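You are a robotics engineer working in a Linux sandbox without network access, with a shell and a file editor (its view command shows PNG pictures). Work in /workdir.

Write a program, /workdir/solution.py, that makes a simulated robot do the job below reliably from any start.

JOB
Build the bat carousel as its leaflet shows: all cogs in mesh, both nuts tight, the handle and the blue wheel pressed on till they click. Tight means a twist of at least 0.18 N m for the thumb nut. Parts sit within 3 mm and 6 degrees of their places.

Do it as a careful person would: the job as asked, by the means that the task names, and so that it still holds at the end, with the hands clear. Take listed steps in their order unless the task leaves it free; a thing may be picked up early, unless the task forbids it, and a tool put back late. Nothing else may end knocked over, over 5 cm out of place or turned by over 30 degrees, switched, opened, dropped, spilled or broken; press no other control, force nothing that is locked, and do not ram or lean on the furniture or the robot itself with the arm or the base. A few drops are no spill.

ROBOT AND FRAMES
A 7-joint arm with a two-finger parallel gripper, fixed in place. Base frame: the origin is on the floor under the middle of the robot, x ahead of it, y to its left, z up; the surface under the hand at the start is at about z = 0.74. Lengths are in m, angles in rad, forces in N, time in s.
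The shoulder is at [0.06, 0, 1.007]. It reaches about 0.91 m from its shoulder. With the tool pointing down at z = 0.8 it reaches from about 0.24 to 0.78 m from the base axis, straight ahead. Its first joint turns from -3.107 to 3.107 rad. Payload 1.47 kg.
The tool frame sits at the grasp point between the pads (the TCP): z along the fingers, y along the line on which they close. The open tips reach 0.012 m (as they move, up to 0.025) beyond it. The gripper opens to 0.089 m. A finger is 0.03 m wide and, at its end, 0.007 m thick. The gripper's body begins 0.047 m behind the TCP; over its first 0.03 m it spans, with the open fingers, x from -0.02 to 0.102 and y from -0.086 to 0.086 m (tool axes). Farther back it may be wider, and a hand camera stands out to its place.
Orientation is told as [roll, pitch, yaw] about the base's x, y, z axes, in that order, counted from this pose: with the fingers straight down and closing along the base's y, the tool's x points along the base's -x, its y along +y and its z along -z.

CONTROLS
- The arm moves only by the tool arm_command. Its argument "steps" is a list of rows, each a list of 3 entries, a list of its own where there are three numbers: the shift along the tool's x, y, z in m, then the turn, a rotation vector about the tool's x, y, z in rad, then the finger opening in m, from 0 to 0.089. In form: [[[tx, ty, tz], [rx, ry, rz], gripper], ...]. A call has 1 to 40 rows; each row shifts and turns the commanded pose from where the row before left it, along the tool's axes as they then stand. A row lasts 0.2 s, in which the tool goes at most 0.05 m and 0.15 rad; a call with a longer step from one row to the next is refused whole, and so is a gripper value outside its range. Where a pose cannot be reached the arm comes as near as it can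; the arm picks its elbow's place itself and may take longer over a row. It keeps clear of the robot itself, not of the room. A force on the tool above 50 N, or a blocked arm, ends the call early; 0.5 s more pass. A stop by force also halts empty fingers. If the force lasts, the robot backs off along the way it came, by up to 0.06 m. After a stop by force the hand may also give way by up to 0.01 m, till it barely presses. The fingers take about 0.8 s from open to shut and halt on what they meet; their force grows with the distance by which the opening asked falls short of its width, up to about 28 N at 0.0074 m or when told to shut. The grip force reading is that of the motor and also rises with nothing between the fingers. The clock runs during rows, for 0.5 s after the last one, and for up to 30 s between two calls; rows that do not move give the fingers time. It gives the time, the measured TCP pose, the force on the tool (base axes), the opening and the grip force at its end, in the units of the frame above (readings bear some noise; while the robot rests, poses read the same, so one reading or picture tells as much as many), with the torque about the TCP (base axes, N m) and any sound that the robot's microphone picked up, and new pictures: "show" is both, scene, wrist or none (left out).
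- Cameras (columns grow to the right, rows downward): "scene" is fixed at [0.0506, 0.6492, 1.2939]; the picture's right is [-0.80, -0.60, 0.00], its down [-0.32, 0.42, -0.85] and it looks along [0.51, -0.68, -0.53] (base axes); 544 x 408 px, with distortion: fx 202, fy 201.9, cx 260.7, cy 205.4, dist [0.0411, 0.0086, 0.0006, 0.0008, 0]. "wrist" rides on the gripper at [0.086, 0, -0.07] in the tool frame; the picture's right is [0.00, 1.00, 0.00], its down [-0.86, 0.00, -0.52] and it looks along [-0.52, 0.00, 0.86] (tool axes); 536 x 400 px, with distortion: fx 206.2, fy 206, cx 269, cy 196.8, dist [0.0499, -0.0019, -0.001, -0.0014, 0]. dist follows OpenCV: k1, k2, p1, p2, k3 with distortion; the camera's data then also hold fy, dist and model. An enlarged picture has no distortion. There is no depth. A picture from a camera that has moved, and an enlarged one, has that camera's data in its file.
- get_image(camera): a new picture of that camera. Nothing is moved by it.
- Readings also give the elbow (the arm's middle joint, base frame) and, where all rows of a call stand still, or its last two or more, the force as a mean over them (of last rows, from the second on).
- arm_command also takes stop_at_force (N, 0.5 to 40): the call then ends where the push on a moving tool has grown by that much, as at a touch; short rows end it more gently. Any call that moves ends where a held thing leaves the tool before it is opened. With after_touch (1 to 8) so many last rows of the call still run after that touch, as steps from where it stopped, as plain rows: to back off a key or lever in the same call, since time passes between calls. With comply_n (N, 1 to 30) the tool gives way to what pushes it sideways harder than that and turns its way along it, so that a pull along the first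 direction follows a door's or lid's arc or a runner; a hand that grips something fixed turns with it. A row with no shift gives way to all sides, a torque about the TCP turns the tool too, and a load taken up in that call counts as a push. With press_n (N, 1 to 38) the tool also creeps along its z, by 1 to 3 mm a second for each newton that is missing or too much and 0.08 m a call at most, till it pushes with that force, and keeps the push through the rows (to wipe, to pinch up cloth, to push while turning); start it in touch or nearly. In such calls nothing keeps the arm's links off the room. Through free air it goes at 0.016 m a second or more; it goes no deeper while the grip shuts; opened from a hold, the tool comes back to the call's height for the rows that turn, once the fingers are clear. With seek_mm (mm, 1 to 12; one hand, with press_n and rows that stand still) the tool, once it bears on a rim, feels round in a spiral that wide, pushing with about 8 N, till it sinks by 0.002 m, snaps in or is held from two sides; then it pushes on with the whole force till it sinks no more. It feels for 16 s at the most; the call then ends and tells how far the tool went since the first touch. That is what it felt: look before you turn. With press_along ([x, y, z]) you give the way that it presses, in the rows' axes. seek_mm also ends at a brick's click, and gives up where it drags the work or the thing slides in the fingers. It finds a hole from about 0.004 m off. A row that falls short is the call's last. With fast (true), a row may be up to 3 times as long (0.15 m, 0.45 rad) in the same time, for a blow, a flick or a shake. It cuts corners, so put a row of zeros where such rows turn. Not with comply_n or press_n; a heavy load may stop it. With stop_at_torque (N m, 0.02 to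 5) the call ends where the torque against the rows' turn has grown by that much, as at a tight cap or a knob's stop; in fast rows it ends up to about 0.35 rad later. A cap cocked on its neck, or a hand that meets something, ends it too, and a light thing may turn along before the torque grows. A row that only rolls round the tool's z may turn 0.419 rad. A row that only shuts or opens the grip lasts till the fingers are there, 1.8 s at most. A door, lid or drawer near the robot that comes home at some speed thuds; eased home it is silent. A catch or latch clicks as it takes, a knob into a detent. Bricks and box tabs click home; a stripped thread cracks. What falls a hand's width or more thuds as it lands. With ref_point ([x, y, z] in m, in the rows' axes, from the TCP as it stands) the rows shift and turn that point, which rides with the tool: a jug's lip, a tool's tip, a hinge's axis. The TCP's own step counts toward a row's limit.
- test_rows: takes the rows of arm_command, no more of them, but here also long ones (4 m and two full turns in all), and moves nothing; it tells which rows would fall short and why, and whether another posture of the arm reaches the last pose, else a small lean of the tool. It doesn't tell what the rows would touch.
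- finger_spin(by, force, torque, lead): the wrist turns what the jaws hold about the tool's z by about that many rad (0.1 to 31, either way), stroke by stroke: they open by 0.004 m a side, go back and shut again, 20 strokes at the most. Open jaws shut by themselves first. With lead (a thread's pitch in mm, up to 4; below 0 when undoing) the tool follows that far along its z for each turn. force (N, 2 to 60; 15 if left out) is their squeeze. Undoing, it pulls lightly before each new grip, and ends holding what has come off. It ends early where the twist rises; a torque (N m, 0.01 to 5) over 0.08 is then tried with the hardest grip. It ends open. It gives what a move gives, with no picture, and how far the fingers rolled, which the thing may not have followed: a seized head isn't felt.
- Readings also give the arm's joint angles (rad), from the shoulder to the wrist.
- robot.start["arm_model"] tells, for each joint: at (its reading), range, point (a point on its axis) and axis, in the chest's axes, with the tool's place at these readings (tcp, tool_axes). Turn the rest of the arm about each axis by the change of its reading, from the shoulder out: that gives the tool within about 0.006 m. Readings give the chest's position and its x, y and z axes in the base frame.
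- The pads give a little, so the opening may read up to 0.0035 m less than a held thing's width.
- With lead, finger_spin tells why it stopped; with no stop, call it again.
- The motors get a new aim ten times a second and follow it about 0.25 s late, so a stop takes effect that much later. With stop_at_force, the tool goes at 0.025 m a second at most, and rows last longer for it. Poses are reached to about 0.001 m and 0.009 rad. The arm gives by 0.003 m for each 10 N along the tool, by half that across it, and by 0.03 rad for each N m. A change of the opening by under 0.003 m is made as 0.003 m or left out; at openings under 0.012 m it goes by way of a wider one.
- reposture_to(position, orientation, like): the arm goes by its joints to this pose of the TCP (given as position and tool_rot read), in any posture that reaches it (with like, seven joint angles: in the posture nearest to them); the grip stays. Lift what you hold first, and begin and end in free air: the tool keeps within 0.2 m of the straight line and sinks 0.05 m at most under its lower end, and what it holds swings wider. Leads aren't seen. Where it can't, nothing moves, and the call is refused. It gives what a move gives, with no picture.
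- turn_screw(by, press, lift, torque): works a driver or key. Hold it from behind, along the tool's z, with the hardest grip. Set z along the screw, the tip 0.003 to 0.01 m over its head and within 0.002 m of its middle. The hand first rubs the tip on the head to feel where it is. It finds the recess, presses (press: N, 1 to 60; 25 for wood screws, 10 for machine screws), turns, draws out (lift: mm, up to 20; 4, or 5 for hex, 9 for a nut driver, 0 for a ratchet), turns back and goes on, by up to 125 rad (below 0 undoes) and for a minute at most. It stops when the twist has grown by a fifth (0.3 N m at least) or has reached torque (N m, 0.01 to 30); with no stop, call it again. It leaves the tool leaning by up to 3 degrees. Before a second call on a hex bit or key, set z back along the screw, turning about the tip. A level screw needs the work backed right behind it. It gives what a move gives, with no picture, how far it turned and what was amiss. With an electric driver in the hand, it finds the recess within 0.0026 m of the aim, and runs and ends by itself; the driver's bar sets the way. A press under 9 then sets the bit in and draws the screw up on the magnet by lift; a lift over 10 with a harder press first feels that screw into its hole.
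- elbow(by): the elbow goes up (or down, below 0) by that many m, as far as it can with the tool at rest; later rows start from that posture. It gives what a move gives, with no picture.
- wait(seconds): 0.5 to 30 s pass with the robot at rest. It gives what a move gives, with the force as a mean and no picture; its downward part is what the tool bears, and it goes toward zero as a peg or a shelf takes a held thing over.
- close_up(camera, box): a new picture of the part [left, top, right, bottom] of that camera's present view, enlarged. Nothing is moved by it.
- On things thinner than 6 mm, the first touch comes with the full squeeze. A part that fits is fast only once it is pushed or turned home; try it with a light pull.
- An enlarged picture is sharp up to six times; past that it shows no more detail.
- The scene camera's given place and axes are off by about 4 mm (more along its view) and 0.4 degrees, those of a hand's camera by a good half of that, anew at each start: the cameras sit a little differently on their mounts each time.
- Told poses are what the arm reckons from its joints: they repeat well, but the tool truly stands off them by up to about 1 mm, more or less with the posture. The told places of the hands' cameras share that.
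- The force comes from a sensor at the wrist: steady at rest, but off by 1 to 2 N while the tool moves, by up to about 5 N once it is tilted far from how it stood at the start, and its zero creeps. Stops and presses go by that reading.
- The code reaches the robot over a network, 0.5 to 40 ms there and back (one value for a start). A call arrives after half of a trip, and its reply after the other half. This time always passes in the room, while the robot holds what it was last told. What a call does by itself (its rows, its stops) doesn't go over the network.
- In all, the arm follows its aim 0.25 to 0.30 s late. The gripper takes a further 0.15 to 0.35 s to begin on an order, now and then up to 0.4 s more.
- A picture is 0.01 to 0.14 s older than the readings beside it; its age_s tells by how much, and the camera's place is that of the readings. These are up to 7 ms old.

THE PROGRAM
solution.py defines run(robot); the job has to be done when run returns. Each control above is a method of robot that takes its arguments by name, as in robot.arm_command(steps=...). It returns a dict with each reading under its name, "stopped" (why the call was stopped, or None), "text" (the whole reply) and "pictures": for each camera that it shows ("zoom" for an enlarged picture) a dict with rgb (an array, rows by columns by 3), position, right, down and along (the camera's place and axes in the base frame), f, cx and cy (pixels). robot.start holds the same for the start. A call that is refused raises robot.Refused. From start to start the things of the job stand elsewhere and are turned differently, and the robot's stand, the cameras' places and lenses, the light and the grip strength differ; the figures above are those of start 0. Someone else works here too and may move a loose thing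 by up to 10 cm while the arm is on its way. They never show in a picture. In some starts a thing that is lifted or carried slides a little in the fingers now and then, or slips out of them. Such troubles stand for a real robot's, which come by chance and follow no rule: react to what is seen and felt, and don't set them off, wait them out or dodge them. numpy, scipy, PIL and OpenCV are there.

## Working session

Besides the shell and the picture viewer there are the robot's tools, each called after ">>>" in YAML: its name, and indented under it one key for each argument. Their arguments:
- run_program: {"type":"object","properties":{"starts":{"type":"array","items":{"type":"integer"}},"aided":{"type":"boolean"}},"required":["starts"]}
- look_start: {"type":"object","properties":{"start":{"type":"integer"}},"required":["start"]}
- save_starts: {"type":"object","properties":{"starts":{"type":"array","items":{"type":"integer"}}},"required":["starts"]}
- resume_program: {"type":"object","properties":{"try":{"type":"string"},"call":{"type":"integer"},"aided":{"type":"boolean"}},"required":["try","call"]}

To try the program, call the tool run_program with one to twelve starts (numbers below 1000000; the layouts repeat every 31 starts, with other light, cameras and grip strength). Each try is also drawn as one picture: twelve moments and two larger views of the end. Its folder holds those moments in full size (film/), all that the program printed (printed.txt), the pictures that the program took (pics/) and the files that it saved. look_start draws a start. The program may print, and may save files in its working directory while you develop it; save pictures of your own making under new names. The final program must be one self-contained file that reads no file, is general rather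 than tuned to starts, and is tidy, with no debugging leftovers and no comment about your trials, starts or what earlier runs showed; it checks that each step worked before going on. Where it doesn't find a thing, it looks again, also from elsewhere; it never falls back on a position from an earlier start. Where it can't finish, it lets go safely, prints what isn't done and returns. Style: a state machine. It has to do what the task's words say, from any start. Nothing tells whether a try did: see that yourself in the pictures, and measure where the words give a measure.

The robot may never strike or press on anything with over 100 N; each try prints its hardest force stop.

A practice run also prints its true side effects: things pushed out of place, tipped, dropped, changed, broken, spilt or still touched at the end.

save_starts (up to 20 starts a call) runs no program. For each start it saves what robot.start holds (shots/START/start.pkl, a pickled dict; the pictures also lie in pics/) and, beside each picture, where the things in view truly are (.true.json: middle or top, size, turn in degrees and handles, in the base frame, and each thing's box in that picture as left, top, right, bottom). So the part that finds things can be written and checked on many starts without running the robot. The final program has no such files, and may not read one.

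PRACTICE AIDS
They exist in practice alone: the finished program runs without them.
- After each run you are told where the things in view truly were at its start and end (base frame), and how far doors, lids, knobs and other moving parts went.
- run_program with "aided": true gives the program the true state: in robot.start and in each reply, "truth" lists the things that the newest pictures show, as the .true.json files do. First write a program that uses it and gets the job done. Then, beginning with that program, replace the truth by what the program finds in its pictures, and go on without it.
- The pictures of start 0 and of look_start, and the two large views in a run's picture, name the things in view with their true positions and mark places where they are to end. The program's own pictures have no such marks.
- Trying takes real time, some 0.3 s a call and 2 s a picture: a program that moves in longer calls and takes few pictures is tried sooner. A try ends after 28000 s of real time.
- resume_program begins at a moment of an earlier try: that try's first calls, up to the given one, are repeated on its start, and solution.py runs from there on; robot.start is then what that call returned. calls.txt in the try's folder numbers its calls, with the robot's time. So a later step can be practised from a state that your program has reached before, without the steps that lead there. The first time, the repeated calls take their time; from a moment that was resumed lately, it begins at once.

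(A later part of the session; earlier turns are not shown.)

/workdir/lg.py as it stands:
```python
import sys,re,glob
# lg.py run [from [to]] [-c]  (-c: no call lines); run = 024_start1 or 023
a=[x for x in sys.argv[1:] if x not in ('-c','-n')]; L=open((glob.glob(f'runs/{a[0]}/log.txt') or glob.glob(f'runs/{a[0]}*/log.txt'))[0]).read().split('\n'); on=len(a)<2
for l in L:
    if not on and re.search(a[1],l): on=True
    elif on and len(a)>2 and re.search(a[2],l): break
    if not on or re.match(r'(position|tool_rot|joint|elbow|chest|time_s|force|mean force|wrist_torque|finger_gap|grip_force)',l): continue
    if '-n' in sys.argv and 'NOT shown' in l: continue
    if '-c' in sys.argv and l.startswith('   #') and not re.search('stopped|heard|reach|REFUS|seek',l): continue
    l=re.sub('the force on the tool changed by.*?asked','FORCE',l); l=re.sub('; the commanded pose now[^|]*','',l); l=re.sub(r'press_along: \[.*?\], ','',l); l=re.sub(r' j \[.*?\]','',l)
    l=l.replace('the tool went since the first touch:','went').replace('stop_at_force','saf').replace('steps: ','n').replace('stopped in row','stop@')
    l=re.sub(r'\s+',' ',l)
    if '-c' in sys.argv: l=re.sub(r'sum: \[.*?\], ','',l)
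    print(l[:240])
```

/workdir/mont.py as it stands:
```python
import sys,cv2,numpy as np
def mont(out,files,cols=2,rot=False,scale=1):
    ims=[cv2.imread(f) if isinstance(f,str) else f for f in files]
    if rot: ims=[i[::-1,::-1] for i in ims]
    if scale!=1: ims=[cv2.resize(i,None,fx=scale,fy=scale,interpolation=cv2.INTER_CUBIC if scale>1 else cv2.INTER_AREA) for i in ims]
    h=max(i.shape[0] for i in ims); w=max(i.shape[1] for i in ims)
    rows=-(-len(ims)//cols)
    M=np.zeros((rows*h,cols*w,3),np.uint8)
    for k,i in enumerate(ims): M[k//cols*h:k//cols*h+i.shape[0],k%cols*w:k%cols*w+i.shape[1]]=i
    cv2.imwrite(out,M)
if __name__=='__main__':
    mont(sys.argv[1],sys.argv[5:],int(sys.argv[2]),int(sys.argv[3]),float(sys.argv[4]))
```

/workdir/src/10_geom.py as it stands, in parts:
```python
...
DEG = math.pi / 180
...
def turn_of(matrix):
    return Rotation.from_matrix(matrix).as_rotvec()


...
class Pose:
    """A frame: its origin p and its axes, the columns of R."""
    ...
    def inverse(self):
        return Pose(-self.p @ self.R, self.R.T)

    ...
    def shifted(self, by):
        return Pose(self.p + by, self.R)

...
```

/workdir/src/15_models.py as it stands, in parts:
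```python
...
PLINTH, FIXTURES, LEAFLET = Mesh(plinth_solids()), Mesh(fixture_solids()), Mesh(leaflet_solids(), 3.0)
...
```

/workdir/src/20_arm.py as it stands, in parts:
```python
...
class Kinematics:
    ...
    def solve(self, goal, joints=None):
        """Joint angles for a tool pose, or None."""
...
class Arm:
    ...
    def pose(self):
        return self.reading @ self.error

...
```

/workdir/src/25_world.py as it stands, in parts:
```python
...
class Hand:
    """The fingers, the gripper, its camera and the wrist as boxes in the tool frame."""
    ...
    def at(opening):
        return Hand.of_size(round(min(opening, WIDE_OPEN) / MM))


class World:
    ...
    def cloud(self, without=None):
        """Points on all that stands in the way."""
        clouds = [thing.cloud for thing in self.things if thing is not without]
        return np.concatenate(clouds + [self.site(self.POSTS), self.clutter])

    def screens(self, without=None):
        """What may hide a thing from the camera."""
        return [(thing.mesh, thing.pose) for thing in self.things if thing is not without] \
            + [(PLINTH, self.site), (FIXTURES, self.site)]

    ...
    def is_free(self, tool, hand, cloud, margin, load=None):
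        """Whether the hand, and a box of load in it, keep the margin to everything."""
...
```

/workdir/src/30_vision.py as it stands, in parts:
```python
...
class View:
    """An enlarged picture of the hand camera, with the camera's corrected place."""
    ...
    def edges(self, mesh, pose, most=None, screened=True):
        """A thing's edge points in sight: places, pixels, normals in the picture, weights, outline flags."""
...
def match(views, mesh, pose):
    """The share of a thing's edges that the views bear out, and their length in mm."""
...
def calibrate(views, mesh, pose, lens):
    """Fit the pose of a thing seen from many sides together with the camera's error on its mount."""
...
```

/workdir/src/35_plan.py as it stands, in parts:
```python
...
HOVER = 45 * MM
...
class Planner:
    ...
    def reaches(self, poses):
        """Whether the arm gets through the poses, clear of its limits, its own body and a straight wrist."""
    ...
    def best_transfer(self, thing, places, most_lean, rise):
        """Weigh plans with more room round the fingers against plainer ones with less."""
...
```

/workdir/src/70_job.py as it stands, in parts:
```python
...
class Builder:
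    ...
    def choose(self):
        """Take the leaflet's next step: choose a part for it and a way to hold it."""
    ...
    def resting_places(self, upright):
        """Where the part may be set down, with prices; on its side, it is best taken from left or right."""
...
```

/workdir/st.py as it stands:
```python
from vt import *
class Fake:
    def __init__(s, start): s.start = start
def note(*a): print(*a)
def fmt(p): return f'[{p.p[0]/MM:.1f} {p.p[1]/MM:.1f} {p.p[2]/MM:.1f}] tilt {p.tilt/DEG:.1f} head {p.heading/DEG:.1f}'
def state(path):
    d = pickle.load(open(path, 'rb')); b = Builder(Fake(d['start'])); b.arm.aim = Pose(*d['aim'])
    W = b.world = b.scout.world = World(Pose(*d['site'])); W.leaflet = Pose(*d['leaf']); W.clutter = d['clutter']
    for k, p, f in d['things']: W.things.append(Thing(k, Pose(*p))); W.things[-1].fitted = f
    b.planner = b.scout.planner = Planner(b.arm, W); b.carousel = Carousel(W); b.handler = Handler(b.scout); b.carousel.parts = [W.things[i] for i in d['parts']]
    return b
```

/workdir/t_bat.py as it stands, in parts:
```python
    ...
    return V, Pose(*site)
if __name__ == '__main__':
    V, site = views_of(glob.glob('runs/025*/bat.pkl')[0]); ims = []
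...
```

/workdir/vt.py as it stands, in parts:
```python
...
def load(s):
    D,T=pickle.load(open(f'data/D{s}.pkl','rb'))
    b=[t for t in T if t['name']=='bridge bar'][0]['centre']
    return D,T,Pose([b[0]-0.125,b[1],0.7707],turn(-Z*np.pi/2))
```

```bash
cd /workdir && python3 lg.py 026_start16 '== put_on nut' -n | awk 'NR>22' | head -90
```

```text
 #297 finger_spin {by: 14.8948, lead: 1.25, torque: 0.26, force: 20} -> [0.5411, -0.0332, 0.8319] F [0.0, 0.2, -0.4] gap 0.0418 fingers rolled: 3.997 | strokes: 4 | stopped: the twist at the wrist rose to the torque asked for
 #298 arm {n8, sum: [0.0, -0.0, -45.0], g: 41.8} -> [0.5415, -0.0331, 0.8767] F [0.1, 0.0, -0.3] gap 0.0418 
 shown nut [106.4 0.1 33.5] tilt 0.3 head 92.8 0.92/132 pic 299 true [2, 0, 2] tilt 0 yaw -151
== choose (call 299) nut direct=True w27 open41 cost 0.67 lean 0->0 tip [0. 0. 0.1] cpu 0.0
== pick nut (after call 299)
 #300 arm {n8, sum: [48.2, 49.4, 59.5], g: 40.9} -> [0.552, -0.101, 0.8176] F [0.1, 0.1, -0.2] gap 0.0418 
 shown nut [174.2 10.5 -21.3] tilt 0.1 head 91.3 0.90/138 pic 301 true [1, 0, 2] tilt 0 yaw 149
 #302 arm {n5, sum: [1.4, -0.2, 15.1], g: 40.9} -> [0.5531, -0.1022, 0.8019] F [0.2, 0.0, -0.3] gap 0.0418 
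 #303 arm {n12, saf: 5, sum: [-0.1, -0.2, 29.7], g: 40.9} -> [0.553, -0.1023, 0.7726] F [0.0, 0.0, -0.3] gap 0.0418 
 #304 arm {n2, sum: [0.0, 0.0, 0.0], g: 14.9} -> [0.553, -0.1024, 0.7726] F [-0.1, -0.1, -0.5] gap 0.0267 
 #305 arm {n4, saf: 12, sum: [-0.0, 0.0, -15.0], g: 14.9} -> [0.5532, -0.1016, 0.7874] F [0.1, 0.1, -0.9] gap 0.0267 
 #306 arm {n6, sum: [-0.0, 0.0, -35.0], g: 14.9} -> [0.5525, -0.1025, 0.8225] F [0.0, 0.0, -0.7] gap 0.0267 
grip kept [0.6 0.04 0.05] [ 0.29 0.26 -0.91]
 shown nut [174.8 10.0 28.5] tilt 0.3 head 92.2 0.74/124 pic 307 true [1, 0, 2] tilt 1 yaw 149
== put_on nut (after call 307)
 #308 arm {n20, sum: [-96.3, -263.9, -44.8], g: 14.9} -> [0.5386, 0.177, 0.8664] F [0.0, 0.1, -0.7] gap 0.0267 
grip kept [-0.06 -0.02 0.05] [ 0.22 -0.36 0.29]
 shown nut [-105.0 1.6 72.4] tilt 0.3 head 148.5 0.76/124 pic 309 true [0, 0, 2] tilt 1 yaw 149
site change [ 0.45 -0.22 0. ] 0.07 [4.6000e-01 4.6947e+02]
 #311 arm {n5, sum: [-1.2, -0.3, 19.5], g: 14.9} -> [0.5372, 0.1765, 0.8468] F [-0.1, 0.0, -0.7] gap 0.0267 
 #312 arm {n1, sum: [0.1, -0.2, 5.4], g: 14.9} -> [0.5373, 0.1769, 0.8413] F [-0.1, 0.1, -0.9] gap 0.0267 
 #313 arm {n10, saf: 4, sum: [0.0, -0.1, 10.0], g: 14.9} -> [0.5377, 0.1767, 0.8393] F [-0.4, -0.1, -0.1] gap 0.0267 stop@ 6: FORCE
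 left 4.86
 #314 arm {n2, press_n: 8, seek_mm: 3, sum: [0.0, 0.0, 0.0], g: 14.9} -> [0.5417, 0.1757, 0.8343] F [0.0, 0.6, 1.0] gap 0.026 went [0.0035, -0.0013, -0.005] | stop@ 2: it sank and bears again, or is held from two sides; the commanded pose i
 #315 arm {n4, saf: 4, sum: [-0.0, -0.0, 2.9], g: 14.9} -> [0.5417, 0.1757, 0.8343] F [0.1, 0.5, 0.5] gap 0.0257 stop@ 3: FORCE
 left -0.14
 #316 arm {n2, sum: [0.0, 0.0, 0.0], g: 32.9} -> [0.5417, 0.1757, 0.8342] F [0.1, 0.2, -0.2] gap 0.0329 
 #317 arm {n8, sum: [-0.0, -0.0, -45.0], g: 32.9} -> [0.5415, 0.1759, 0.879] F [0.0, 0.0, -0.3] gap 0.0329 
== check nut (after call 317)
 shown nut [-103.4 3.5 41.2] tilt 0.2 head 155.6 0.90/139 pic 318 true [1, 1, 1] tilt 0 yaw 150
== find nut (after call 318)
 #319 arm {n9, sum: [-29.5, -10.3, -97.5], g: 89.0} -> [0.4961, 0.1754, 0.9716] F [0.0, 0.3, -0.3] gap 0.0883 
 #321 arm {n18, sum: [54.5, 33.0, 3.4], g: 89.0} -> [0.5483, 0.131, 0.9716] F [0.0, 0.2, -0.1] gap 0.0883 
 shown nut [-103.3 2.7 40.5] tilt 0.0 head 96.0 0.63/294 pic 322 true [2, 1, 2] tilt 0 yaw -150
== choose (call 322) nut direct=True w27 open41 cost 0.62 lean 0->0 tip [ 0. 0. -1.1] cpu 0.0
== pick nut (after call 322)
 #323 arm {n16, sum: [-13.0, -28.1, 98.1], g: 40.9} -> [0.5411, 0.1756, 0.8787] F [-0.2, 0.2, -0.2] gap 0.0403 
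 shown nut [-103.5 2.9 40.5] tilt 0.3 head 96.8 0.93/137 pic 324 true [2, 0, 2] tilt 0 yaw -151
 #325 arm {n5, sum: [0.1, 0.2, 15.6], g: 40.9} -> [0.5417, 0.1756, 0.8631] F [-0.2, 0.2, -0.3] gap 0.0403 
 #326 arm {n12, saf: 5, sum: [-0.2, -0.0, 30.0], g: 40.9} -> [0.5417, 0.1752, 0.833] F [-0.1, 0.1, -0.2] gap 0.0403 
 #327 arm {n2, sum: [0.0, 0.0, 0.0], g: 14.9} -> [0.5415, 0.1757, 0.8332] F [-0.7, 1.4, 0.2] gap 0.0267 
 #328 arm {n4, saf: 12, sum: [-0.1, -0.0, -15.0], g: 14.9} -> [0.5419, 0.1755, 0.8484] F [-0.2, 0.2, -1.0] gap 0.0267 
 #329 arm {n6, sum: [-0.2, -0.1, -35.0], g: 14.9} -> [0.5413, 0.1749, 0.8829] F [0.0, 0.0, -0.6] gap 0.0267 
grip kept [0.65 0.05 0.05] [-0.06 0.57 -0.79]
 shown nut [-103.2 3.4 90.3] tilt 0.3 head 97.6 0.78/124 pic 330 true [1, 0, 2] tilt 0 yaw -151
== put_on nut (after call 330)
 #331 arm {n6, sum: [-2.3, -2.5, 17.5], g: 14.9} -> [0.5383, 0.1768, 0.8658] F [-0.1, 0.1, -0.5] gap 0.0267 
grip kept [-0.06 -0. 0.04] [ 0.01 -0.16 -0.19]
 shown nut [-105.3 0.4 73.2] tilt 0.2 head 89.2 0.78/124 pic 332 true [1, 0, 2] tilt 0 yaw -151
site change [-0.54 -0.72 0. ] 0.0 [4.5000e-01 4.8724e+02]
 #334 arm {n6, sum: [-0.8, 0.7, 20.1], g: 14.9} -> [0.5376, 0.1761, 0.8454] F [-0.1, 0.3, -0.7] gap 0.0267 
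 #335 arm {n1, sum: [-0.1, 0.1, 5.4], g: 14.9} -> [0.538, 0.1761, 0.8401] F [-0.3, 0.1, -0.6] gap 0.0267 
 #336 arm {n10, saf: 4, sum: [0.1, 0.0, 10.0], g: 14.9} -> [0.5376, 0.1756, 0.8378] F [-0.8, 0.2, 0.3] gap 0.0267 stop@ 6: FORCE
 left 4.7
 #337 arm {n2, press_n: 8, seek_mm: 3, sum: [0.0, 0.0, 0.0], g: 14.9} -> [0.541, 0.1752, 0.8328] F [0.1, 0.2, 0.2] gap 0.0257 went [0.0029, -0.0007, -0.005] | stop@ 2: it sank and bears again, or is held from two sides; the commanded pose i
 #338 arm {n4, saf: 4, sum: [-0.0, 0.0, 2.7], g: 14.9} -> [0.541, 0.1752, 0.8328] F [-0.1, 0.1, 0.4] gap 0.0257 stop@ 4: FORCE
 left -0.31
 #339 arm {n2, sum: [0.0, 0.0, 0.0], g: 32.9} -> [0.541, 0.1752, 0.8328] F [-0.1, 0.1, -0.3] gap 0.0329 
 #340 arm {n8, sum: [0.0, 0.0, -45.0], g: 32.9} -> [0.5413, 0.1752, 0.8781] F [-0.3, 0.2, -0.3] gap 0.0329 
== check nut (after call 340)
 shown nut [-104.1 3.7 40.7] tilt 0.3 head 95.4 0.89/138 pic 341 true [1, 0, 2] tilt 0 yaw -150
== find nut (after call 341)
 #342 arm {n9, sum: [-30.0, -11.3, -98.5], g: 89.0} -> [0.4955, 0.175, 0.9717] F [-0.1, 0.2, -0.3] gap 0.0887 
 #344 arm {n18, sum: [54.8, 32.4, 3.9], g: 89.0} -> [0.5483, 0.131, 0.9707] F [-0.1, 0.1, -0.3] gap 0.0887 
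 shown nut [-103.7 3.0 40.9] tilt 0.0 head -54.0 0.70/293 pic 345 true [2, 0, 1] tilt 0 yaw -0
== choose (call 345) nut direct=True w27 open41 cost 0.62 lean 0->0 tip [ 0. 0. -1.1] cpu 0.0
== pick nut (after call 345)
 #346 arm {n16, sum: [-13.4, -28.0, 97.2], g: 40.9} -> [0.5407, 0.1756, 0.8787] F [-0.2, 0.2, 0.0] gap 0.0403 
 shown nut [-104.1 3.8 40.9] tilt 0.2 head -53.0 0.93/136 pic 347 true [1, 0, 1] tilt 0 yaw -1
 #348 arm {n5, sum: [0.7, 0.7, 15.0], g: 40.9} -> [0.5413, 0.1751, 0.8635] F [-0.1, 0.0, -0.2] gap 0.0403 
 #349 arm {n12, saf: 5, sum: [0.1, -0.0, 29.9], g: 40.9} -> [0.5412, 0.1749, 0.8331] F [-0.2, 0.1, -0.2] gap 0.0403 
 #350 arm {n2, sum: [0.0, 0.0, 0.0], g: 14.9} -> [0.541, 0.1754, 0.8334] F [-0.9, 1.6, 0.3] gap 0.0267 
 #351 arm {n4, saf: 12, sum: [-0.0, -0.0, -15.0], g: 14.9} -> [0.5411, 0.1742, 0.8484] F [-0.1, 0.1, -0.8] gap 0.0267 
 #352 arm {n6, sum: [-0.1, -0.0, -35.0], g: 14.9} -> [0.5415, 0.1746, 0.8838] F [-0.3, 0.3, -0.7] gap 0.0267 
grip kept [0.83 0.03 0.06] [ 0.04 1.2 -0.91]
 shown nut [-104.1 5.2 91.8] tilt 1.1 head -52.7 0.70/124 pic 353 true [0, 0, 2] tilt 0 yaw -0
== put_on nut (after call 353)
 #354 arm {n6, sum: [-4.0, -2.4, 18.8], g: 14.9} -> [0.5371, 0.1757, 0.8651] F [-0.2, 0.2, -0.6] gap 0.0267 
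grip kept [-0.06 0.01 0.05] [-0.15 -0.04 -0.34]
 shown nut [-104.8 0.6 72.9] tilt 0.4 head -60.4 0.69/124 pic 355 true [1, 0, 1] tilt 1 yaw -1
site change [ 0. -0.14 0. ] 0.01 [4.5000e-01 4.9014e+02]
 #357 arm {n5, sum: [0.1, -0.1, 19.9], g: 14.9} -> [0.536, 0.1755, 0.8447] F [-0.1, 0.1, -0.7] gap 0.0267 
 #358 arm {n1, sum: [0.4, 0.0, 5.2], g: 14.9} -> [0.5365, 0.1758, 0.84] F [-0.3, 0.3, -0.6] gap 0.0267 
 #359 arm {n10, saf: 4, sum: [0.2, 0.0, 10.0], g: 14.9} -> [0.5367, 0.176, 0.8379] F [-0.3, 0.2, 0.0] gap 0.0267 stop@ 4: FORCE
 left 5.21
 #360 arm {n2, press_n: 8, seek_mm: 3, sum: [0.0, 0.0, 0.0], g: 14.9} -> [0.5423, 0.1763, 0.8329] F [-0.3, -0.2, 0.7] gap 0.0257 went [0.005, 0.0002, -0.005] | stop@ 2: it sank and bears again, or is held from two sides; the commanded pose 
 #361 arm {n4, saf: 4, sum: [0.1, -0.0, 3.2], g: 14.9} -> [0.5423, 0.1763, 0.8329] F [-0.1, -0.1, 0.3] gap 0.0257 stop@ 4: FORCE
 left 0.22
 #362 arm {n2, sum: [0.0, 0.0, 0.0], g: 32.9} -> [0.5423, 0.1764, 0.8329] F [-0.1, 0.2, -0.3] gap 0.0329 
 #363 arm {n8, sum: [0.0, 0.0, -45.0], g: 32.9} -> [0.5432, 0.177, 0.8782] F [-0.5, 0.2, -0.4] gap 0.0329 
```

```bash
cd /workdir && python3 lg.py 026_start19 'choose.*handle' -n | head -50; echo; python3 lg.py 026_start13 'choose.*nut' 'choose.*handle' -c | head -60
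```

```text
== choose (call 295) handle direct=True w38 open52 cost 8.90 lean 38->53 tip [ 9.93 -2.58 -0.61] cpu 7.1
== pick handle (after call 295)
TROUBLE no free way for the arm
== recover handle (after call 295)
 #296 arm {n3, sum: [-0.0, -0.0, -0.3], g: 39.2} -> [0.5438, 0.1745, 0.879] F [0.4, 0.4, -0.1] gap 0.0392 
 #297 arm {n7, sum: [5.6, 4.4, -61.6], g: 39.2} -> [0.5381, 0.1727, 0.9407] F [0.1, 0.1, 0.0] gap 0.0392 
== find handle (after call 297)
 #298 arm {n13, sum: [228.5, -184.6, -110.3], g: 89.0} -> [0.6143, -0.1192, 1.0499] F [-0.1, 0.2, 0.2] gap 0.0884 
 #299 elbow {by: 0.1} -> [0.6142, -0.1191, 1.0499] F [0.0, 0.3, 0.5] gap 0.0884 out of reach, approached as far as the arm can: row 1
 #302 arm {n20, sum: [-74.5, 26.7, 129.0], g: 89.0} -> [0.5631, -0.085, 0.9053] F [0.4, 0.9, -0.1] gap 0.0884 
 #304 arm {n17, sum: [61.3, 22.4, 3.9], g: 89.0} -> [0.5939, -0.1495, 0.9103] F [-0.5, 0.8, 0.1] gap 0.0884 
 #305 elbow {by: 0.1} -> [0.5935, -0.1498, 0.9094] F [-0.2, 0.5, 0.3] gap 0.0884 out of reach, approached as far as the arm can: row 1
 shown handle [171.6 57.8 -11.9] tilt 90.3 head 25.0 0.64/427 pic 306 true [0, 1, 0] tilt 90 yaw 173
== choose (call 306) handle direct=True w38 open52 cost 10.59 lean 31->60 tip [10.25 -3.27 0.34] cpu 0.3
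== pick handle (after call 306)
TROUBLE no free way for the arm
== recover handle (after call 306)
 #307 arm {n3, sum: [0.0, 0.0, 0.0], g: 89.0} -> [0.5935, -0.1496, 0.9093] F [-0.2, 0.4, 0.0] gap 0.0884 
 #308 arm {n6, sum: [-6.6, -1.3, -30.6], g: 89.0} -> [0.5907, -0.1491, 0.9414] F [0.0, 0.6, 0.1] gap 0.0884 
== find handle (after call 308)
 #309 arm {n8, sum: [-45.4, -29.9, -102.1], g: 89.0} -> [0.6155, -0.1198, 1.0495] F [0.1, 0.2, -0.1] gap 0.0884 
 #312 arm {n20, sum: [-75.2, 27.1, 128.3], g: 89.0} -> [0.5633, -0.0844, 0.905] F [0.5, 0.7, 0.0] gap 0.0884 
 #314 arm {n18, sum: [61.2, 22.7, 3.7], g: 89.0} -> [0.5927, -0.1503, 0.91] F [-0.2, 0.3, 0.1] gap 0.0884 
 shown handle [171.6 58.1 -12.4] tilt 89.9 head 25.6 0.61/426 pic 315 true [0, 1, 0] tilt 90 yaw 173
== choose (call 315) handle direct=True w38 open52 cost 10.89 lean 37->53 tip [ 9.93 -2.58 -0.61] cpu 0.2
== pick handle (after call 315)
TROUBLE no free way for the arm
== recover handle (after call 315)
 #316 arm {n3, sum: [0.0, -0.0, 0.0], g: 89.0} -> [0.5927, -0.1502, 0.91] F [-0.1, 0.2, 0.2] gap 0.0884 
 #317 arm {n6, sum: [-6.5, -1.1, -30.4], g: 89.0} -> [0.5898, -0.1492, 0.9413] F [0.1, 0.2, 0.2] gap 0.0884 
== find handle (after call 317)
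 #318 arm {n8, sum: [-45.6, -30.1, -102.5], g: 89.0} -> [0.6151, -0.1194, 1.05] F [0.0, 0.3, -0.1] gap 0.0884 
 #321 arm {n20, sum: [-74.9, 27.7, 128.8], g: 89.0} -> [0.5629, -0.0849, 0.9053] F [0.4, 1.1, 0.2] gap 0.0884 
 #323 arm {n18, sum: [61.4, 22.0, 4.1], g: 89.0} -> [0.5931, -0.15, 0.9099] F [0.2, 0.3, 0.4] gap 0.0884 
 shown handle [171.5 57.9 -12.5] tilt 90.1 head 24.4 0.67/427 pic 324 true [0, 1, 0] tilt 90 yaw 174
== choose (call 324) handle direct=True w38 open52 cost 12.58 lean 31->60 tip [10.25 -3.27 0.34] cpu 0.3
== pick handle (after call 324)
TROUBLE no free way for the arm
== recover handle (after call 324)
 #325 arm {n3, sum: [0.0, 0.0, 0.0], g: 89.0} -> [0.5931, -0.15, 0.9099] F [0.0, 0.4, 0.1] gap 0.0884 
 #326 arm {n6, sum: [-6.6, -1.1, -30.1], g: 89.0} -> [0.5906, -0.149, 0.9405] F [0.3, 0.0, 0.5] gap 0.0884 
== find handle (after call 326)
 #327 arm {n8, sum: [-45.8, -29.9, -102.5], g: 89.0} -> [0.6157, -0.1188, 1.05] F [0.2, 0.2, -0.3] gap 0.0884 
 #330 arm {n20, sum: [-75.0, 27.6, 129.0], g: 89.0} -> [0.5637, -0.0843, 0.9049] F [0.4, 0.6, 0.1] gap 0.0884 
 #332 arm {n17, sum: [61.3, 23.1, 3.3], g: 89.0} -> [0.5926, -0.1501, 0.9104] F [0.0, 0.7, 0.4] gap 0.0884 
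 shown handle [171.4 57.9 -12.3] tilt 90.2 head 25.2 0.65/426 pic 333 true [0, 1, 0] tilt 90 yaw 173
== choose (call 333) handle direct=True w38 open52 cost 12.90 lean 38->53 tip [ 9.93 -2.58 -0.61] cpu 0.3
== pick handle (after call 333)
TROUBLE no free way for the arm
== give_up handle (after call 333)

== choose (call 267) nut direct=True w27 open41 cost 0.64 lean 0->0 tip [0. 0. 1.3] cpu 2.2
== pick nut (after call 267)
 shown nut [129.8 -211.0 -30.5] tilt 0.2 head 95.3 0.91/138 pic 269 true [0, 1, 0] tilt 0 yaw -119
grip kept [0.09 0.25 0.03] [-0.24 1.44 -0.35]
 shown nut [130.1 -210.8 18.9] tilt 1.3 head 95.6 0.77/123 pic 275 true [0, 1, 0] tilt 0 yaw -119
== put_on nut (after call 275)
grip kept [-0.01 -0.01 0.03] [-0.22 -0.09 -0.16]
 shown nut [104.2 -0.3 72.9] tilt 0.2 head 120.3 0.75/124 pic 277 true [-1, 1, 0] tilt 1 yaw -120
site change [ 0.91 0.62 -0.02] -0.53 [ 0.47 466.47]
 #281 arm {n10, saf: 4, g: 14.9} -> [0.543, -0.1333, 0.8425] F [-0.1, -0.4, 0.4] gap 0.0269 stop@ 4: FORCE
 left 5.06
 #282 arm {n2, press_n: 8, seek_mm: 3, g: 14.9} -> [0.5457, -0.1357, 0.8374] F [0.0, -0.7, 0.4] gap 0.0256 went [0.0025, -0.0024, -0.0052] | stop@ 2: it sank and bears again, or is held from two sides; the commanded pose is now the measured
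 #283 arm {n4, saf: 4, g: 14.9} -> [0.5457, -0.1357, 0.8374] F [0.1, -0.7, 0.1] gap 0.0256 stop@ 3: FORCE
 left -0.03
== check nut (after call 285)
 shown nut [107.3 1.7 41.0] tilt 0.8 head 126.7 0.90/138 pic 286 true [-1, 1, 0] tilt 0 yaw -119
== tighten nut (after call 286)
 #292 finger_spin {by: 15.1653, lead: 1.25, torque: 0.26, force: 20} -> [0.5426, -0.1351, 0.8321] F [0.0, -1.0, 0.5] gap 0.0393 fingers rolled: 2.548 | strokes: 3 | stopped: the twist at the wrist rose to the torque asked for
 shown nut [107.1 0.3 33.4] tilt 0.1 head 113.3 0.89/131 pic 294 true [0, 1, 1] tilt 0 yaw -119
TROUBLE the nut can't be reached
== recover nut (after call 294)
== find nut (after call 296)
 NOT shown nut [282.0 210.6 -3.1] tilt 60.0 head 84.6 0.89/14 pic 300 true [-221, 10, -14] tilt 0 yaw -173
 NOT shown nut [280.2 213.6 -1.3] tilt 68.9 head 91.4 0.59/25 pic 300 true [-224, 9, -15] tilt 0 yaw -180
 NOT shown nut [290.7 237.5 -16.9] tilt 88.4 head 94.6 0.00/0 pic 300 true [-243, 19, 3] tilt 0 yaw 177
 #302 elbow {by: 0.1} -> [0.6011, -0.2587, 1.0506] F [0.1, -0.8, 0.5] gap 0.0888 out of reach, approached as far as the arm can: row 1
 shown nut [281.1 -10.3 -21.4] tilt 0.0 head 91.9 0.80/299 pic 308 true [0, 1, 0] tilt 0 yaw 180
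== choose (call 308) nut direct=True w27 open41 cost 0.65 lean 0->0 tip [0. 0. 1.3] cpu 0.0
== pick nut (after call 308)
 shown nut [281.3 -10.3 -21.5] tilt 0.1 head 91.7 0.91/138 pic 310 true [0, 1, 0] tilt 0 yaw -180
grip kept [0.04 0.14 0.06] [-0.15 0.65 -0.16]
 shown nut [281.7 -9.9 28.5] tilt 0.7 head 91.8 0.89/124 pic 316 true [0, 2, 0] tilt 0 yaw 180
== put_on nut (after call 316)
grip kept [-0.08 0.01 0.06] [ 0.12 -0.19 0.14]
 shown nut [-105.3 -1.4 72.2] tilt 0.4 head 150.6 0.89/124 pic 318 true [0, 1, 1] tilt 1 yaw -180
site change [ 0.33 -1.02 0.02] 0.23 [ 0.57 475.24]
 #322 arm {n10, saf: 4, g: 14.9} -> [0.5449, 0.076, 0.8416] F [-0.6, -1.3, 0.4] gap 0.0279 stop@ 6: FORCE
 left 5.1
 #323 arm {n2, press_n: 8, seek_mm: 3, g: 14.9} -> [0.5421, 0.0742, 0.8367] F [-0.3, -0.4, 1.1] gap 0.0279 went [-0.0029, -0.0017, -0.0048] | stop@ 2: it sank and bears again, or is held from two sides; the commanded pose is now the measure
 #324 arm {n4, saf: 4, g: 14.9} -> [0.5421, 0.0742, 0.8367] F [-0.3, -0.7, 0.9] gap 0.0279 stop@ 4: FORCE
 left 0.19
== check nut (after call 326)
 shown nut [-103.5 -1.8 41.1] tilt 0.3 head 151.0 0.91/138 pic 327 true [-1, 2, 0] tilt 0 yaw -180
== tighten nut (after call 327)
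 #333 finger_spin {by: 16.1632, lead: 1.25, torque: 0.26, force: 20} -> [0.5419, 0.0748, 0.8341] F [-0.4, -1.3, 0.2] gap 0.042 fingers rolled: 3.613 | strokes: 5 | stopped: the twist at the wrist rose to the torque asked for
 shown nut [-104.2 -1.2 34.2] tilt 0.6 head 102.1 0.92/128 pic 335 true [-1, 1, 0] tilt 0 yaw -150
```

```bash
cd /workdir && grep -E "site change|== put_on|went since" runs/026_start16/log.txt | sed -E 's/.*went since the first touch/   went/; s/\| stopped.*//' | head -50; python3 - <<'E'
import pickle,glob,numpy as np,math
for f in sorted(glob.glob('runs/026_start16/state_*.pkl'))[:14]:
    d=pickle.load(open(f,'rb')); p,R=d['site']; print(f[-8:], np.round(p*1000,1), round(math.degrees(math.atan2(R[1,0],R[0,0])),2))
E
python3 mont.py v/a.png 2 0 1 runs/026_start16/ov_0310.jpg runs/026_start16/ov_0333.jpg
```

```text
== put_on orange cog (after call 148)
site change [1.29 0.29 0.  ] -0.08 [6.200e-01 8.405e+02]
== put_on white cog (after call 165)
site change [ 0.37  0.1  -0.02] -0.09 [6.4000e-01 8.8031e+02]
== put_on green cog (after call 183)
site change [-1.84  0.66 -0.01] 0.17 [  0.71 386.72]
== put_on purple cog (after call 201)
site change [ 0.79 -0.34  0.04] -0.01 [  0.65 628.62]
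   went: [-0.0009, 0.0002, -0.0176] 
== put_on spacer (after call 221)
site change [-0.95 -0.2   0.02] 0.03 [  0.62 541.74]
   went: [-0.0012, 0.0001, -0.0331] 
== put_on spacer (after call 240)
site change [ 1.61  1.82 -0.01] -0.08 [  0.54 455.62]
   went: [-0.0004, -0.0021, -0.0452] 
== put_on bridge (after call 259)
site change [-1.59 -0.03  0.  ] -0.03 [  0.74 254.66]
   went: [-0.0001, -0.0039, -0.0053] 
   went: [-0.0007, 0.0026, -0.0126] 
== put_on nut (after call 280)
site change [-1.13 -1.26 -0.  ] 0.03 [  0.63 385.22]
   went: [0.0011, -0.0004, -0.0055] 
== put_on nut (after call 307)
site change [ 0.45 -0.22  0.  ] 0.07 [4.6000e-01 4.6947e+02]
   went: [0.0035, -0.0013, -0.005] 
== put_on nut (after call 330)
site change [-0.54 -0.72  0.  ] 0.0 [4.5000e-01 4.8724e+02]
   went: [0.0029, -0.0007, -0.005] 
== put_on nut (after call 353)
site change [ 0.   -0.14  0.  ] 0.01 [4.5000e-01 4.9014e+02]
   went: [0.005, 0.0002, -0.005] 
== put_on nut (after call 376)
site change [-0.28  0.32  0.  ] 0.12 [4.5000e-01 4.8928e+02]
   went: [0.0029, -0.002, -0.0049] 
== put_on nut (after call 399)
site change [-0.11 -0.93 -0.  ] 0.04 [4.4000e-01 4.8995e+02]
   went: [0.0037, -0.0008, -0.0049] 
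== put_on nut (after call 422)
site change [-0.37 -0.22  0.  ] 0.01 [4.5000e-01 4.8815e+02]
   went: [0.0042, -0.0006, -0.005] 
== put_on nut (after call 445)
site change [-0.14  0.19  0.  ] -0.01 [4.4000e-01 4.8958e+02]
   went: [0.0041, -0.0007, -0.005] 
== put_on nut (after call 468)
site change [-0.33 -0.56  0.  ] 0.02 [4.6000e-01 4.8473e+02]
   went: [0.0042, 0.0001, -0.0051] 
== put_on nut (after call 491)
site change [0.47 0.63 0.  ] 0.08 [4.7000e-01 4.9507e+02]
   went: [0.0046, -0.0007, -0.0049] 
0140.pkl [540.5  70.1 768.7] -88.9
0157.pkl [541.8  70.4 768.7] -88.99
0175.pkl [542.2  70.5 768.7] -89.08
0193.pkl [540.3  71.2 768.6] -88.92
0213.pkl [541.1  70.8 768.7] -88.93
0232.pkl [540.2  70.6 768.7] -88.9
0251.pkl [541.8  72.5 768.7] -88.98
0272.pkl [540.2  72.4 768.7] -89.01
0299.pkl [539.1  71.2 768.7] -88.98
0322.pkl [539.5  70.9 768.7] -88.91
0345.pkl [539.   70.2 768.7] -88.9
0368.pkl [539.   70.1 768.7] -88.9
0391.pkl [538.7  70.4 768.7] -88.78
0414.pkl [538.6  69.5 768.7] -88.74
```

View /workdir/v/a.png

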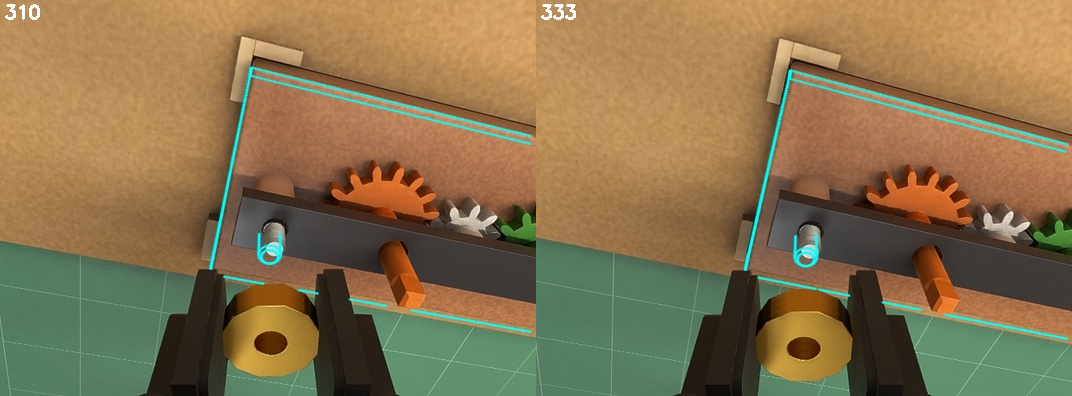

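```bash
cd /workdir && cat vt.py; cat t_survey.py | head -40; ls runs/026_start16/pics | head -60 | tr '\n' ' '; python3 - <<'E'
import pickle,glob,numpy as np,math
from scipy.spatial.transform import Rotation as Ro
for r in sorted(glob.glob('runs/02[46]_start*')):
    f=sorted(glob.glob(r+'/state_*.pkl'))[0]
    d=pickle.load(open(f,'rb')); p,R=d['site']; print(r, np.round(p*1000,1), round(math.degrees(math.atan2(R[1,0],R[0,0])),2), np.round(d['lens'][0]*1000,1), np.round(np.degrees(Ro.from_matrix(d['lens'][1]).as_rotvec()),2))
E
```

```text
import pickle,time,sys
from mont import mont
import glob
for f in sorted(glob.glob('src/*.py')): exec(compile(open(f).read(),f,'exec'))
np.set_printoptions(precision=2,suppress=True,linewidth=160)
STARTS=(0,1,3,4,7,8,11,13,22,24,25,26)
KIND={'spacer pillar':'spacer','bridge bar':'bridge','flying bat':'bat','thumb nut':'nut','winding handle':'handle','bat wheel':'wheel'}
def overlay(v,m,pose):
    im=v.rgb[:,:,::-1].copy()
    for u in v.edges(m,pose)[1]: cv2.circle(im,tuple(int(a) for a in u*16),12,(255,255,0),-1,cv2.LINE_AA,4)
    return im
def load(s):
    D,T=pickle.load(open(f'data/D{s}.pkl','rb'))
    b=[t for t in T if t['name']=='bridge bar'][0]['centre']
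    return D,T,Pose([b[0]-0.125,b[1],0.7707],turn(-Z*np.pi/2))
from vt import *
LENS=pickle.load(open('data/lens.pkl','rb'))
for s in STARTS:
    D,T,site0=load(s); t0=time.time()
    V=[View(d['pic'],Pose()) for d in D if d['tag']=='tile']; S=Survey(V)
    G=S.plinth_guesses(0.771); g=G[0]
    site=best_fit(V,PLINTH,[g.shifted(np.array([x,y,0])*MM) for x in (-5,5) for y in (-5,5)],(8,5,3,2),(20,20,1,.1,.1,5))
    for v in V: v.camera=v.told@Pose(*LENS[s][2:])
    W=World(Pose(*LENS[s][:2])); b=S.board_tint(W.site); W.leaflet=S.leaflet(W.site); W.clutter=S.clutter(W,b)
    L=W.site.inverse()@W.leaflet
    print(s,len(G),((g.p-site0.p)/MM).round(),((site.p-site0.p)/MM).round(),round(site.heading/DEG,1),'leaf',(L.p/MM).round(),round(math.atan2(L.R[1,0],L.R[0,0])/DEG,1),round(match(V,LEAFLET,W.leaflet)[0],2),len(W.clutter),f'{time.time()-t0:.1f}s',end=' ')
    for k in LOOKS:
        C=S.sightings(k,W,b); true=[np.array(t['centre']) for t in T if KIND.get(t['name'],t['name'])==k]
        txt=''.join('T' if min(math.dist(p[:2],c[:2]) for c in true)<0.016 else 'o' if min(math.dist(p[:2],t['centre'][:2]) for t in T)<0.03 else '.' for sc,p in C)
        if not txt.startswith('T'*len(true)): print(k+':'+txt,np.array([c[0] for c in C[:4]]),end=' ')
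    print()
000_scene.json 000_scene.png 000_wrist.json 000_wrist.png 004_zoom.json 004_zoom.png 005_zoom.json 005_zoom.png 008_zoom.json 008_zoom.png 009_zoom.json 009_zoom.png 011_zoom.json 011_zoom.png 012_zoom.json 012_zoom.png 015_zoom.json 015_zoom.png 016_zoom.json 016_zoom.png 018_zoom.json 018_zoom.png 019_zoom.json 019_zoom.png 022_zoom.json 022_zoom.png 023_zoom.json 023_zoom.png 025_zoom.json 025_zoom.png 026_zoom.json 026_zoom.png 029_zoom.json 029_zoom.png 030_zoom.json 030_zoom.png 032_zoom.json 032_zoom.png 033_zoom.json 033_zoom.png 036_zoom.json 036_zoom.png 037_zoom.json 037_zoom.png 039_zoom.json 039_zoom.png 040_zoom.json 040_zoom.png 043_zoom.json 043_zoom.png 044_zoom.json 044_zoom.png 046_zoom.json 046_zoom.png 047_zoom.json 047_zoom.png 050_zoom.json 050_zoom.png 053_zoom.json 053_zoom.png runs/024_start1 [542.   69.  769.9] -90.2 [-0.1  0.4 -2.3] [ 0.03 -0.02 -0.01]
runs/024_start10 [542.7 -29.5 770.8] -89.77 [-2.2  1.3  6. ] [-0.21  0.21 -0.27]
runs/024_start11 [543.5  69.4 770.1] -90.44 [ 2.4 -1.2  6. ] [-0.2  -0.07 -0.11]
runs/024_start12 [542.2  70.9 770.4] -89.86 [ 0.3 -0.3 -3.4] [-0.07 -0.14 -0.33]
runs/024_start2 [542.5  69.9 770.7] -89.67 [ 0.6 -1.4 -1.2] [ 0.01 -0.02 -0.26]
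runs/024_start3 [541.7  68.7 770.1] -90.25 [ 0.3 -1.7 -2. ] [-0.26 -0.25  0.1 ]
runs/024_start4 [542.   20.9 770. ] -89.57 [-2.6 -2.6 -0.9] [ 0.15  0.24 -0.53]
runs/024_start5 [542.4 -28.8 770.6] -90.13 [0.1 0.2 3. ] [-0.16 -0.23  0.03]
runs/024_start6 [543.8  71.5 770.4] -90.12 [ 1.2 -2.3  3.3] [-0.32 -0.26  0.03]
runs/024_start7 [542.5 -29.  770.1] -90.16 [ 0.3 -0.5 -1.2] [-0.18  0.29 -0.06]
runs/024_start8 [593.2  20.8 771.2] -89.31 [-1.   1.  -4.2] [-0.18  0.27 -0.52]
runs/024_start9 [544.2 -30.8 771. ] -89.84 [ 1.7 -1.3  7.7] [-0.36 -0.14 -0.03]
runs/026_start1 [542.   69.  770.1] -90.28 [ 0.   0.5 -2.4] [ 0.04 -0.07  0.04]
runs/026_start12 [542.2  70.9 770.4] -89.84 [ 0.4 -0.4 -3.5] [-0.08 -0.14 -0.36]
runs/026_start13 [543.1 -30.8 770.1] -90.19 [1.8 1.5 1.9] [-0.2   0.13  0.  ]
runs/026_start14 [543.7 -30.  770.3] -89.83 [-2.3 -1.7  4.7] [ 0.03 -0.02  0.03]
runs/026_start15 [543.9  70.7 770.6] -90.02 [0.7 2.3 3.2] [ 0.23  0.16 -0.15]
runs/026_start16 [540.5  70.1 768.7] -88.9 [-1.5 -2.4  2.2] [-0.3   0.4  -0.71]
runs/026_start17 [543.5 -30.1 770.4] -89.96 [-1.2 -1.4  2.3] [-0.13  0.32 -0.1 ]
runs/026_start18 [543.3 -30.2 770.1] -90.09 [ 1.2  0.4 -0.7] [-0.08 -0.09  0.11]
runs/026_start19 [543.3  69.2 770.4] -90.0 [ 0.5 -1.   0.8] [-0.17 -0.16  0.19]
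runs/026_start2 [542.5  69.9 770.6] -89.68 [ 0.6 -1.5 -1.1] [-0.01 -0.01 -0.26]
runs/026_start6 [543.8  71.5 770.4] -90.04 [ 1.3 -2.   3.2] [-0.28 -0.27 -0.06]
runs/026_start8 [593.2  20.8 771.2] -89.38 [-1.   1.  -4.2] [-0.17  0.26 -0.46]
```

```bash
cd /workdir && cat runs/026_start16/pics/029_zoom.json; cat > t_cal.py <<'E'
from vt import *
import json
def pics(run):
    out=[]
    for f in sorted(glob.glob(run+'/pics/*_zoom.json'),key=lambda f:int(f.split('/')[-1].split('_')[0])):
        out.append(f)
    return out
def view(f,lens=Pose()):
    d=json.load(open(f)); d['rgb']=cv2.imread(f.replace('.json','.png'))[:,:,::-1]
    v=View(d,lens); v.screens.append((Hand.at(0.089).screen,v.tool)); return v
def rep(site,lens): return f'{np.round(site.p*1000,1)} {site.heading/DEG:.2f} tilt {site.tilt/DEG:.2f} lens {np.round(lens.p*1000,1)} {np.round(turn_of(lens.R)/DEG,2)}'
if __name__=='__main__':
  for run in sorted(glob.glob('runs/026_start*')):
    P=pics(run); S=[view(f) for f in P[:14]]; C=[view(f) for f in P[14:26]]
    d=pickle.load(open(sorted(glob.glob(run+'/state_*.pkl'))[0],'rb')); s0=Pose(*d['site']); l0=Pose(*d['lens'])
    a=calibrate(C,PLINTH,s0,l0)
    S2=[v for v in S if len(v.edges(PLINTH,s0)[0])>50]
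    b=calibrate(C+S2,PLINTH,s0,l0)
    print(run[5:],len(S2)); print('   ',rep(*a),'%.2f'%match(C,PLINTH,a[0])[0]); print('   ',rep(*b),'%.2f %.2f'%(match(C,PLINTH,b[0])[0],match(S2,PLINTH,b[0])[0]))
E
python3 t_cal.py
```

```text
{"position": [0.5413, -0.0477, 0.969], "right": [-1.0, -0.0027, 0.0046], "down": [0.0016, 0.6691, 0.7431], "along": [-0.005, 0.7431, -0.6691], "f": 950.4, "cx": 267.5, "cy": 238.0, "age_s": 0.045}026_start1 6
    [542.   69.  770.1] -90.28 tilt 0.08 lens [ 0.   0.5 -2.4] [ 0.04 -0.07  0.04] 0.55
    [542.   68.9 770. ] -90.02 tilt 0.11 lens [-0.2  0.7 -2.5] [ 0.07  0.07 -0.19] 0.60 0.66
026_start12 6
    [542.2  70.9 770.4] -89.84 tilt 0.23 lens [ 0.4 -0.4 -3.5] [-0.08 -0.14 -0.36] 0.65
    [542.3  70.9 770.5] -89.85 tilt 0.19 lens [-0.4 -0.3 -3.6] [-0.06  0.01 -0.26] 0.66 0.68
026_start13 7
    [543.1 -30.8 770.1] -90.19 tilt 0.13 lens [1.8 1.5 1.9] [-0.2   0.13  0.  ] 0.63
    [543.1 -30.8 770.1] -90.07 tilt 0.12 lens [1.5 1.2 1.9] [-0.26  0.24 -0.08] 0.64 0.68
026_start14 7
    [543.7 -30.  770.3] -89.83 tilt 0.08 lens [-2.3 -1.7  4.7] [ 0.03 -0.02  0.03] 0.61
    [543.7 -30.  770.3] -89.92 tilt 0.06 lens [-2.3 -1.7  4.7] [ 0.03 -0.06  0.1 ] 0.62 0.62
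026_start15 6
    [543.9  70.7 770.6] -90.02 tilt 0.16 lens [0.7 2.3 3.2] [ 0.24  0.16 -0.15] 0.59
    [543.9  70.7 770.6] -89.94 tilt 0.17 lens [0.2 2.6 3.2] [ 0.32  0.3  -0.17] 0.60 0.62
026_start16 6
    [540.5  70.1 768.7] -88.90 tilt 0.16 lens [-1.5 -2.4  2.2] [-0.3   0.4  -0.71] 0.36
    [540.5  69.9 768.9] -89.77 tilt 0.25 lens [-1.2 -1.7  2.4] [-0.13  0.07  0.1 ] 0.62 0.67
026_start17 7
    [543.5 -30.1 770.4] -89.96 tilt 0.07 lens [-1.2 -1.4  2.3] [-0.13  0.32 -0.1 ] 0.65
    [543.6 -30.2 770.4] -90.05 tilt 0.07 lens [-1.4 -1.5  2.3] [-0.15  0.33  0.  ] 0.66 0.71
026_start18 7
    [543.3 -30.2 770.1] -90.09 tilt 0.24 lens [ 1.2  0.4 -0.7] [-0.08 -0.09  0.11] 0.66
    [543.4 -30.3 770. ] -89.99 tilt 0.22 lens [ 0.6  0.4 -0.7] [-0.07  0.08  0.09] 0.68 0.72
026_start19 6
    [543.3  69.2 770.4] -90.00 tilt 0.20 lens [ 0.5 -1.   0.8] [-0.17 -0.16  0.19] 0.63
    [543.3  69.1 770.4] -89.92 tilt 0.18 lens [ 0.2 -1.4  0.8] [-0.27 -0.08  0.14] 0.64 0.70
026_start2 6
    [542.5  69.9 770.6] -89.68 tilt 0.07 lens [ 0.6 -1.5 -1.1] [-0.01 -0.01 -0.26] 0.60
    [542.5  69.9 770.7] -89.93 tilt 0.12 lens [ 0.8 -1.3 -1.2] [ 0.04 -0.11 -0.05] 0.66 0.69
026_start6 6
    [543.8  71.5 770.4] -90.04 tilt 0.34 lens [ 1.3 -2.   3.2] [-0.28 -0.27 -0.06] 0.57
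    [543.8  71.5 770.4] -89.95 tilt 0.34 lens [ 0.4 -1.9  3.1] [-0.26 -0.03 -0.05] 0.58 0.68
026_start8 6
    [593.2  20.8 771.2] -89.38 tilt 0.19 lens [-1.   1.  -4.2] [-0.17  0.26 -0.46] 0.51
    [593.2  20.8 771.2] -89.80 tilt 0.18 lens [-0.7  0.6 -3.9] [-0.26  0.08 -0.09] 0.64 0.72
```

```bash
cd /workdir && cat > t_way.py <<'E'
from st import *
b=state(sys.argv[1]); t0=time.time(); print(b.choose(), b.direct, b.plan.cost, b.plan.width, time.time()-t0)
th,pl=b.thing,b.plan; tool=th.pose@pl.hold; goal=tool.shifted(-tool.axis*HOVER)
K=b.arm.kinematics; P=b.planner
print('tool',tool.p,tool.axis,K.solve(tool),K.solve(goal),P.reaches([goal]))
for up in (0.02,0.05,0.08,0.1,0.15): print(up,K.solve(goal.shifted(Z*up)), b.world.is_free(goal.shifted(Z*up),Hand.at(pl.opening),b.world.cloud(),0.018))
for g in ('upright','side'):
    p=P.best_transfer(th,b.resting_places(g=='upright'),55,0.04); print(g,p and (p.cost,p.width))
E
python3 t_way.py runs/026_start19/state_0295.pkl; python3 - <<'E'
import sys; sys.argv=['x']
exec(open('/workdir/st.py').read())
b=state('runs/026_start13/state_0294.pkl')
for t in b.world.things:
    if t.kind=='nut': print(fmt(b.world.site.inverse()@t.pose), t in b.carousel.parts)
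E
python3 lg.py 026_start13 'NOT shown|shown' 'choose' -c | grep -E "nut" | head -20
```

```text
State.PICK True 8.901655605899647 0.0383 6.098480463027954
tool [ 0.62 -0.11  0.78] [-0.58 -0.2  -0.79] [-0.08  1.2  -0.    0.74 -0.25  1.82 -0.38] None False
0.02 None True
0.05 None True
0.08 None True
0.1 None True
0.15 None True
upright None
side (np.float64(2.4811255922207227), np.float64(0.013900000000000001))
[107.1 0.3 33.4] tilt 0.1 head 113.3 True
[287.0 235.5 -8.6] tilt 89.4 head 100.0 False
 shown nut [128.6 -211.4 -30.5] tilt 0.0 head 95.5 0.72/300 pic 80 true [0, 1, 0] tilt 0 yaw -119
 NOT shown nut [52.2 8.0 26.0] tilt 88.2 head 87.1 0.10/232 pic 92 true [-14, -226, -40] tilt 0 yaw -176
 NOT shown nut [69.2 -3.6 11.6] tilt 60.2 head 71.1 0.09/229 pic 92 true [-11, -215, -29] tilt 0 yaw -160
 NOT shown nut [58.4 -2.9 14.3] tilt 26.3 head 87.2 0.12/272 pic 92 true [-13, -221, -35] tilt 0 yaw -176
 NOT shown nut [12.9 -6.6 9.4] tilt 86.9 head 87.4 0.14/219 pic 96 true [-212, -114, -33] tilt 0 yaw -111
 NOT shown nut [16.7 7.4 14.0] tilt 83.6 head 96.4 0.10/221 pic 96 true [-213, -111, -38] tilt 0 yaw -120
 NOT shown nut [30.1 -1.4 11.6] tilt 61.8 head 79.9 0.11/251 pic 96 true [-211, -103, -38] tilt 0 yaw -104
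 NOT shown nut [17.7 -6.4 19.0] tilt 93.2 head 87.5 0.14/222 pic 100 true [-212, -109, -42] tilt 0 yaw -111
 NOT shown nut [17.2 5.7 22.5] tilt 104.6 head 77.4 0.13/282 pic 100 true [-211, -108, -44] tilt 0 yaw -101
 NOT shown nut [19.9 4.3 18.1] tilt 74.0 head 83.8 0.10/236 pic 100 true [-210, -110, -43] tilt 0 yaw -108
 shown nut [287.1 233.5 -8.6] tilt 89.4 head 99.5 0.64/38 pic 104 true [-241, 15, -6] tilt 0 yaw 172
```

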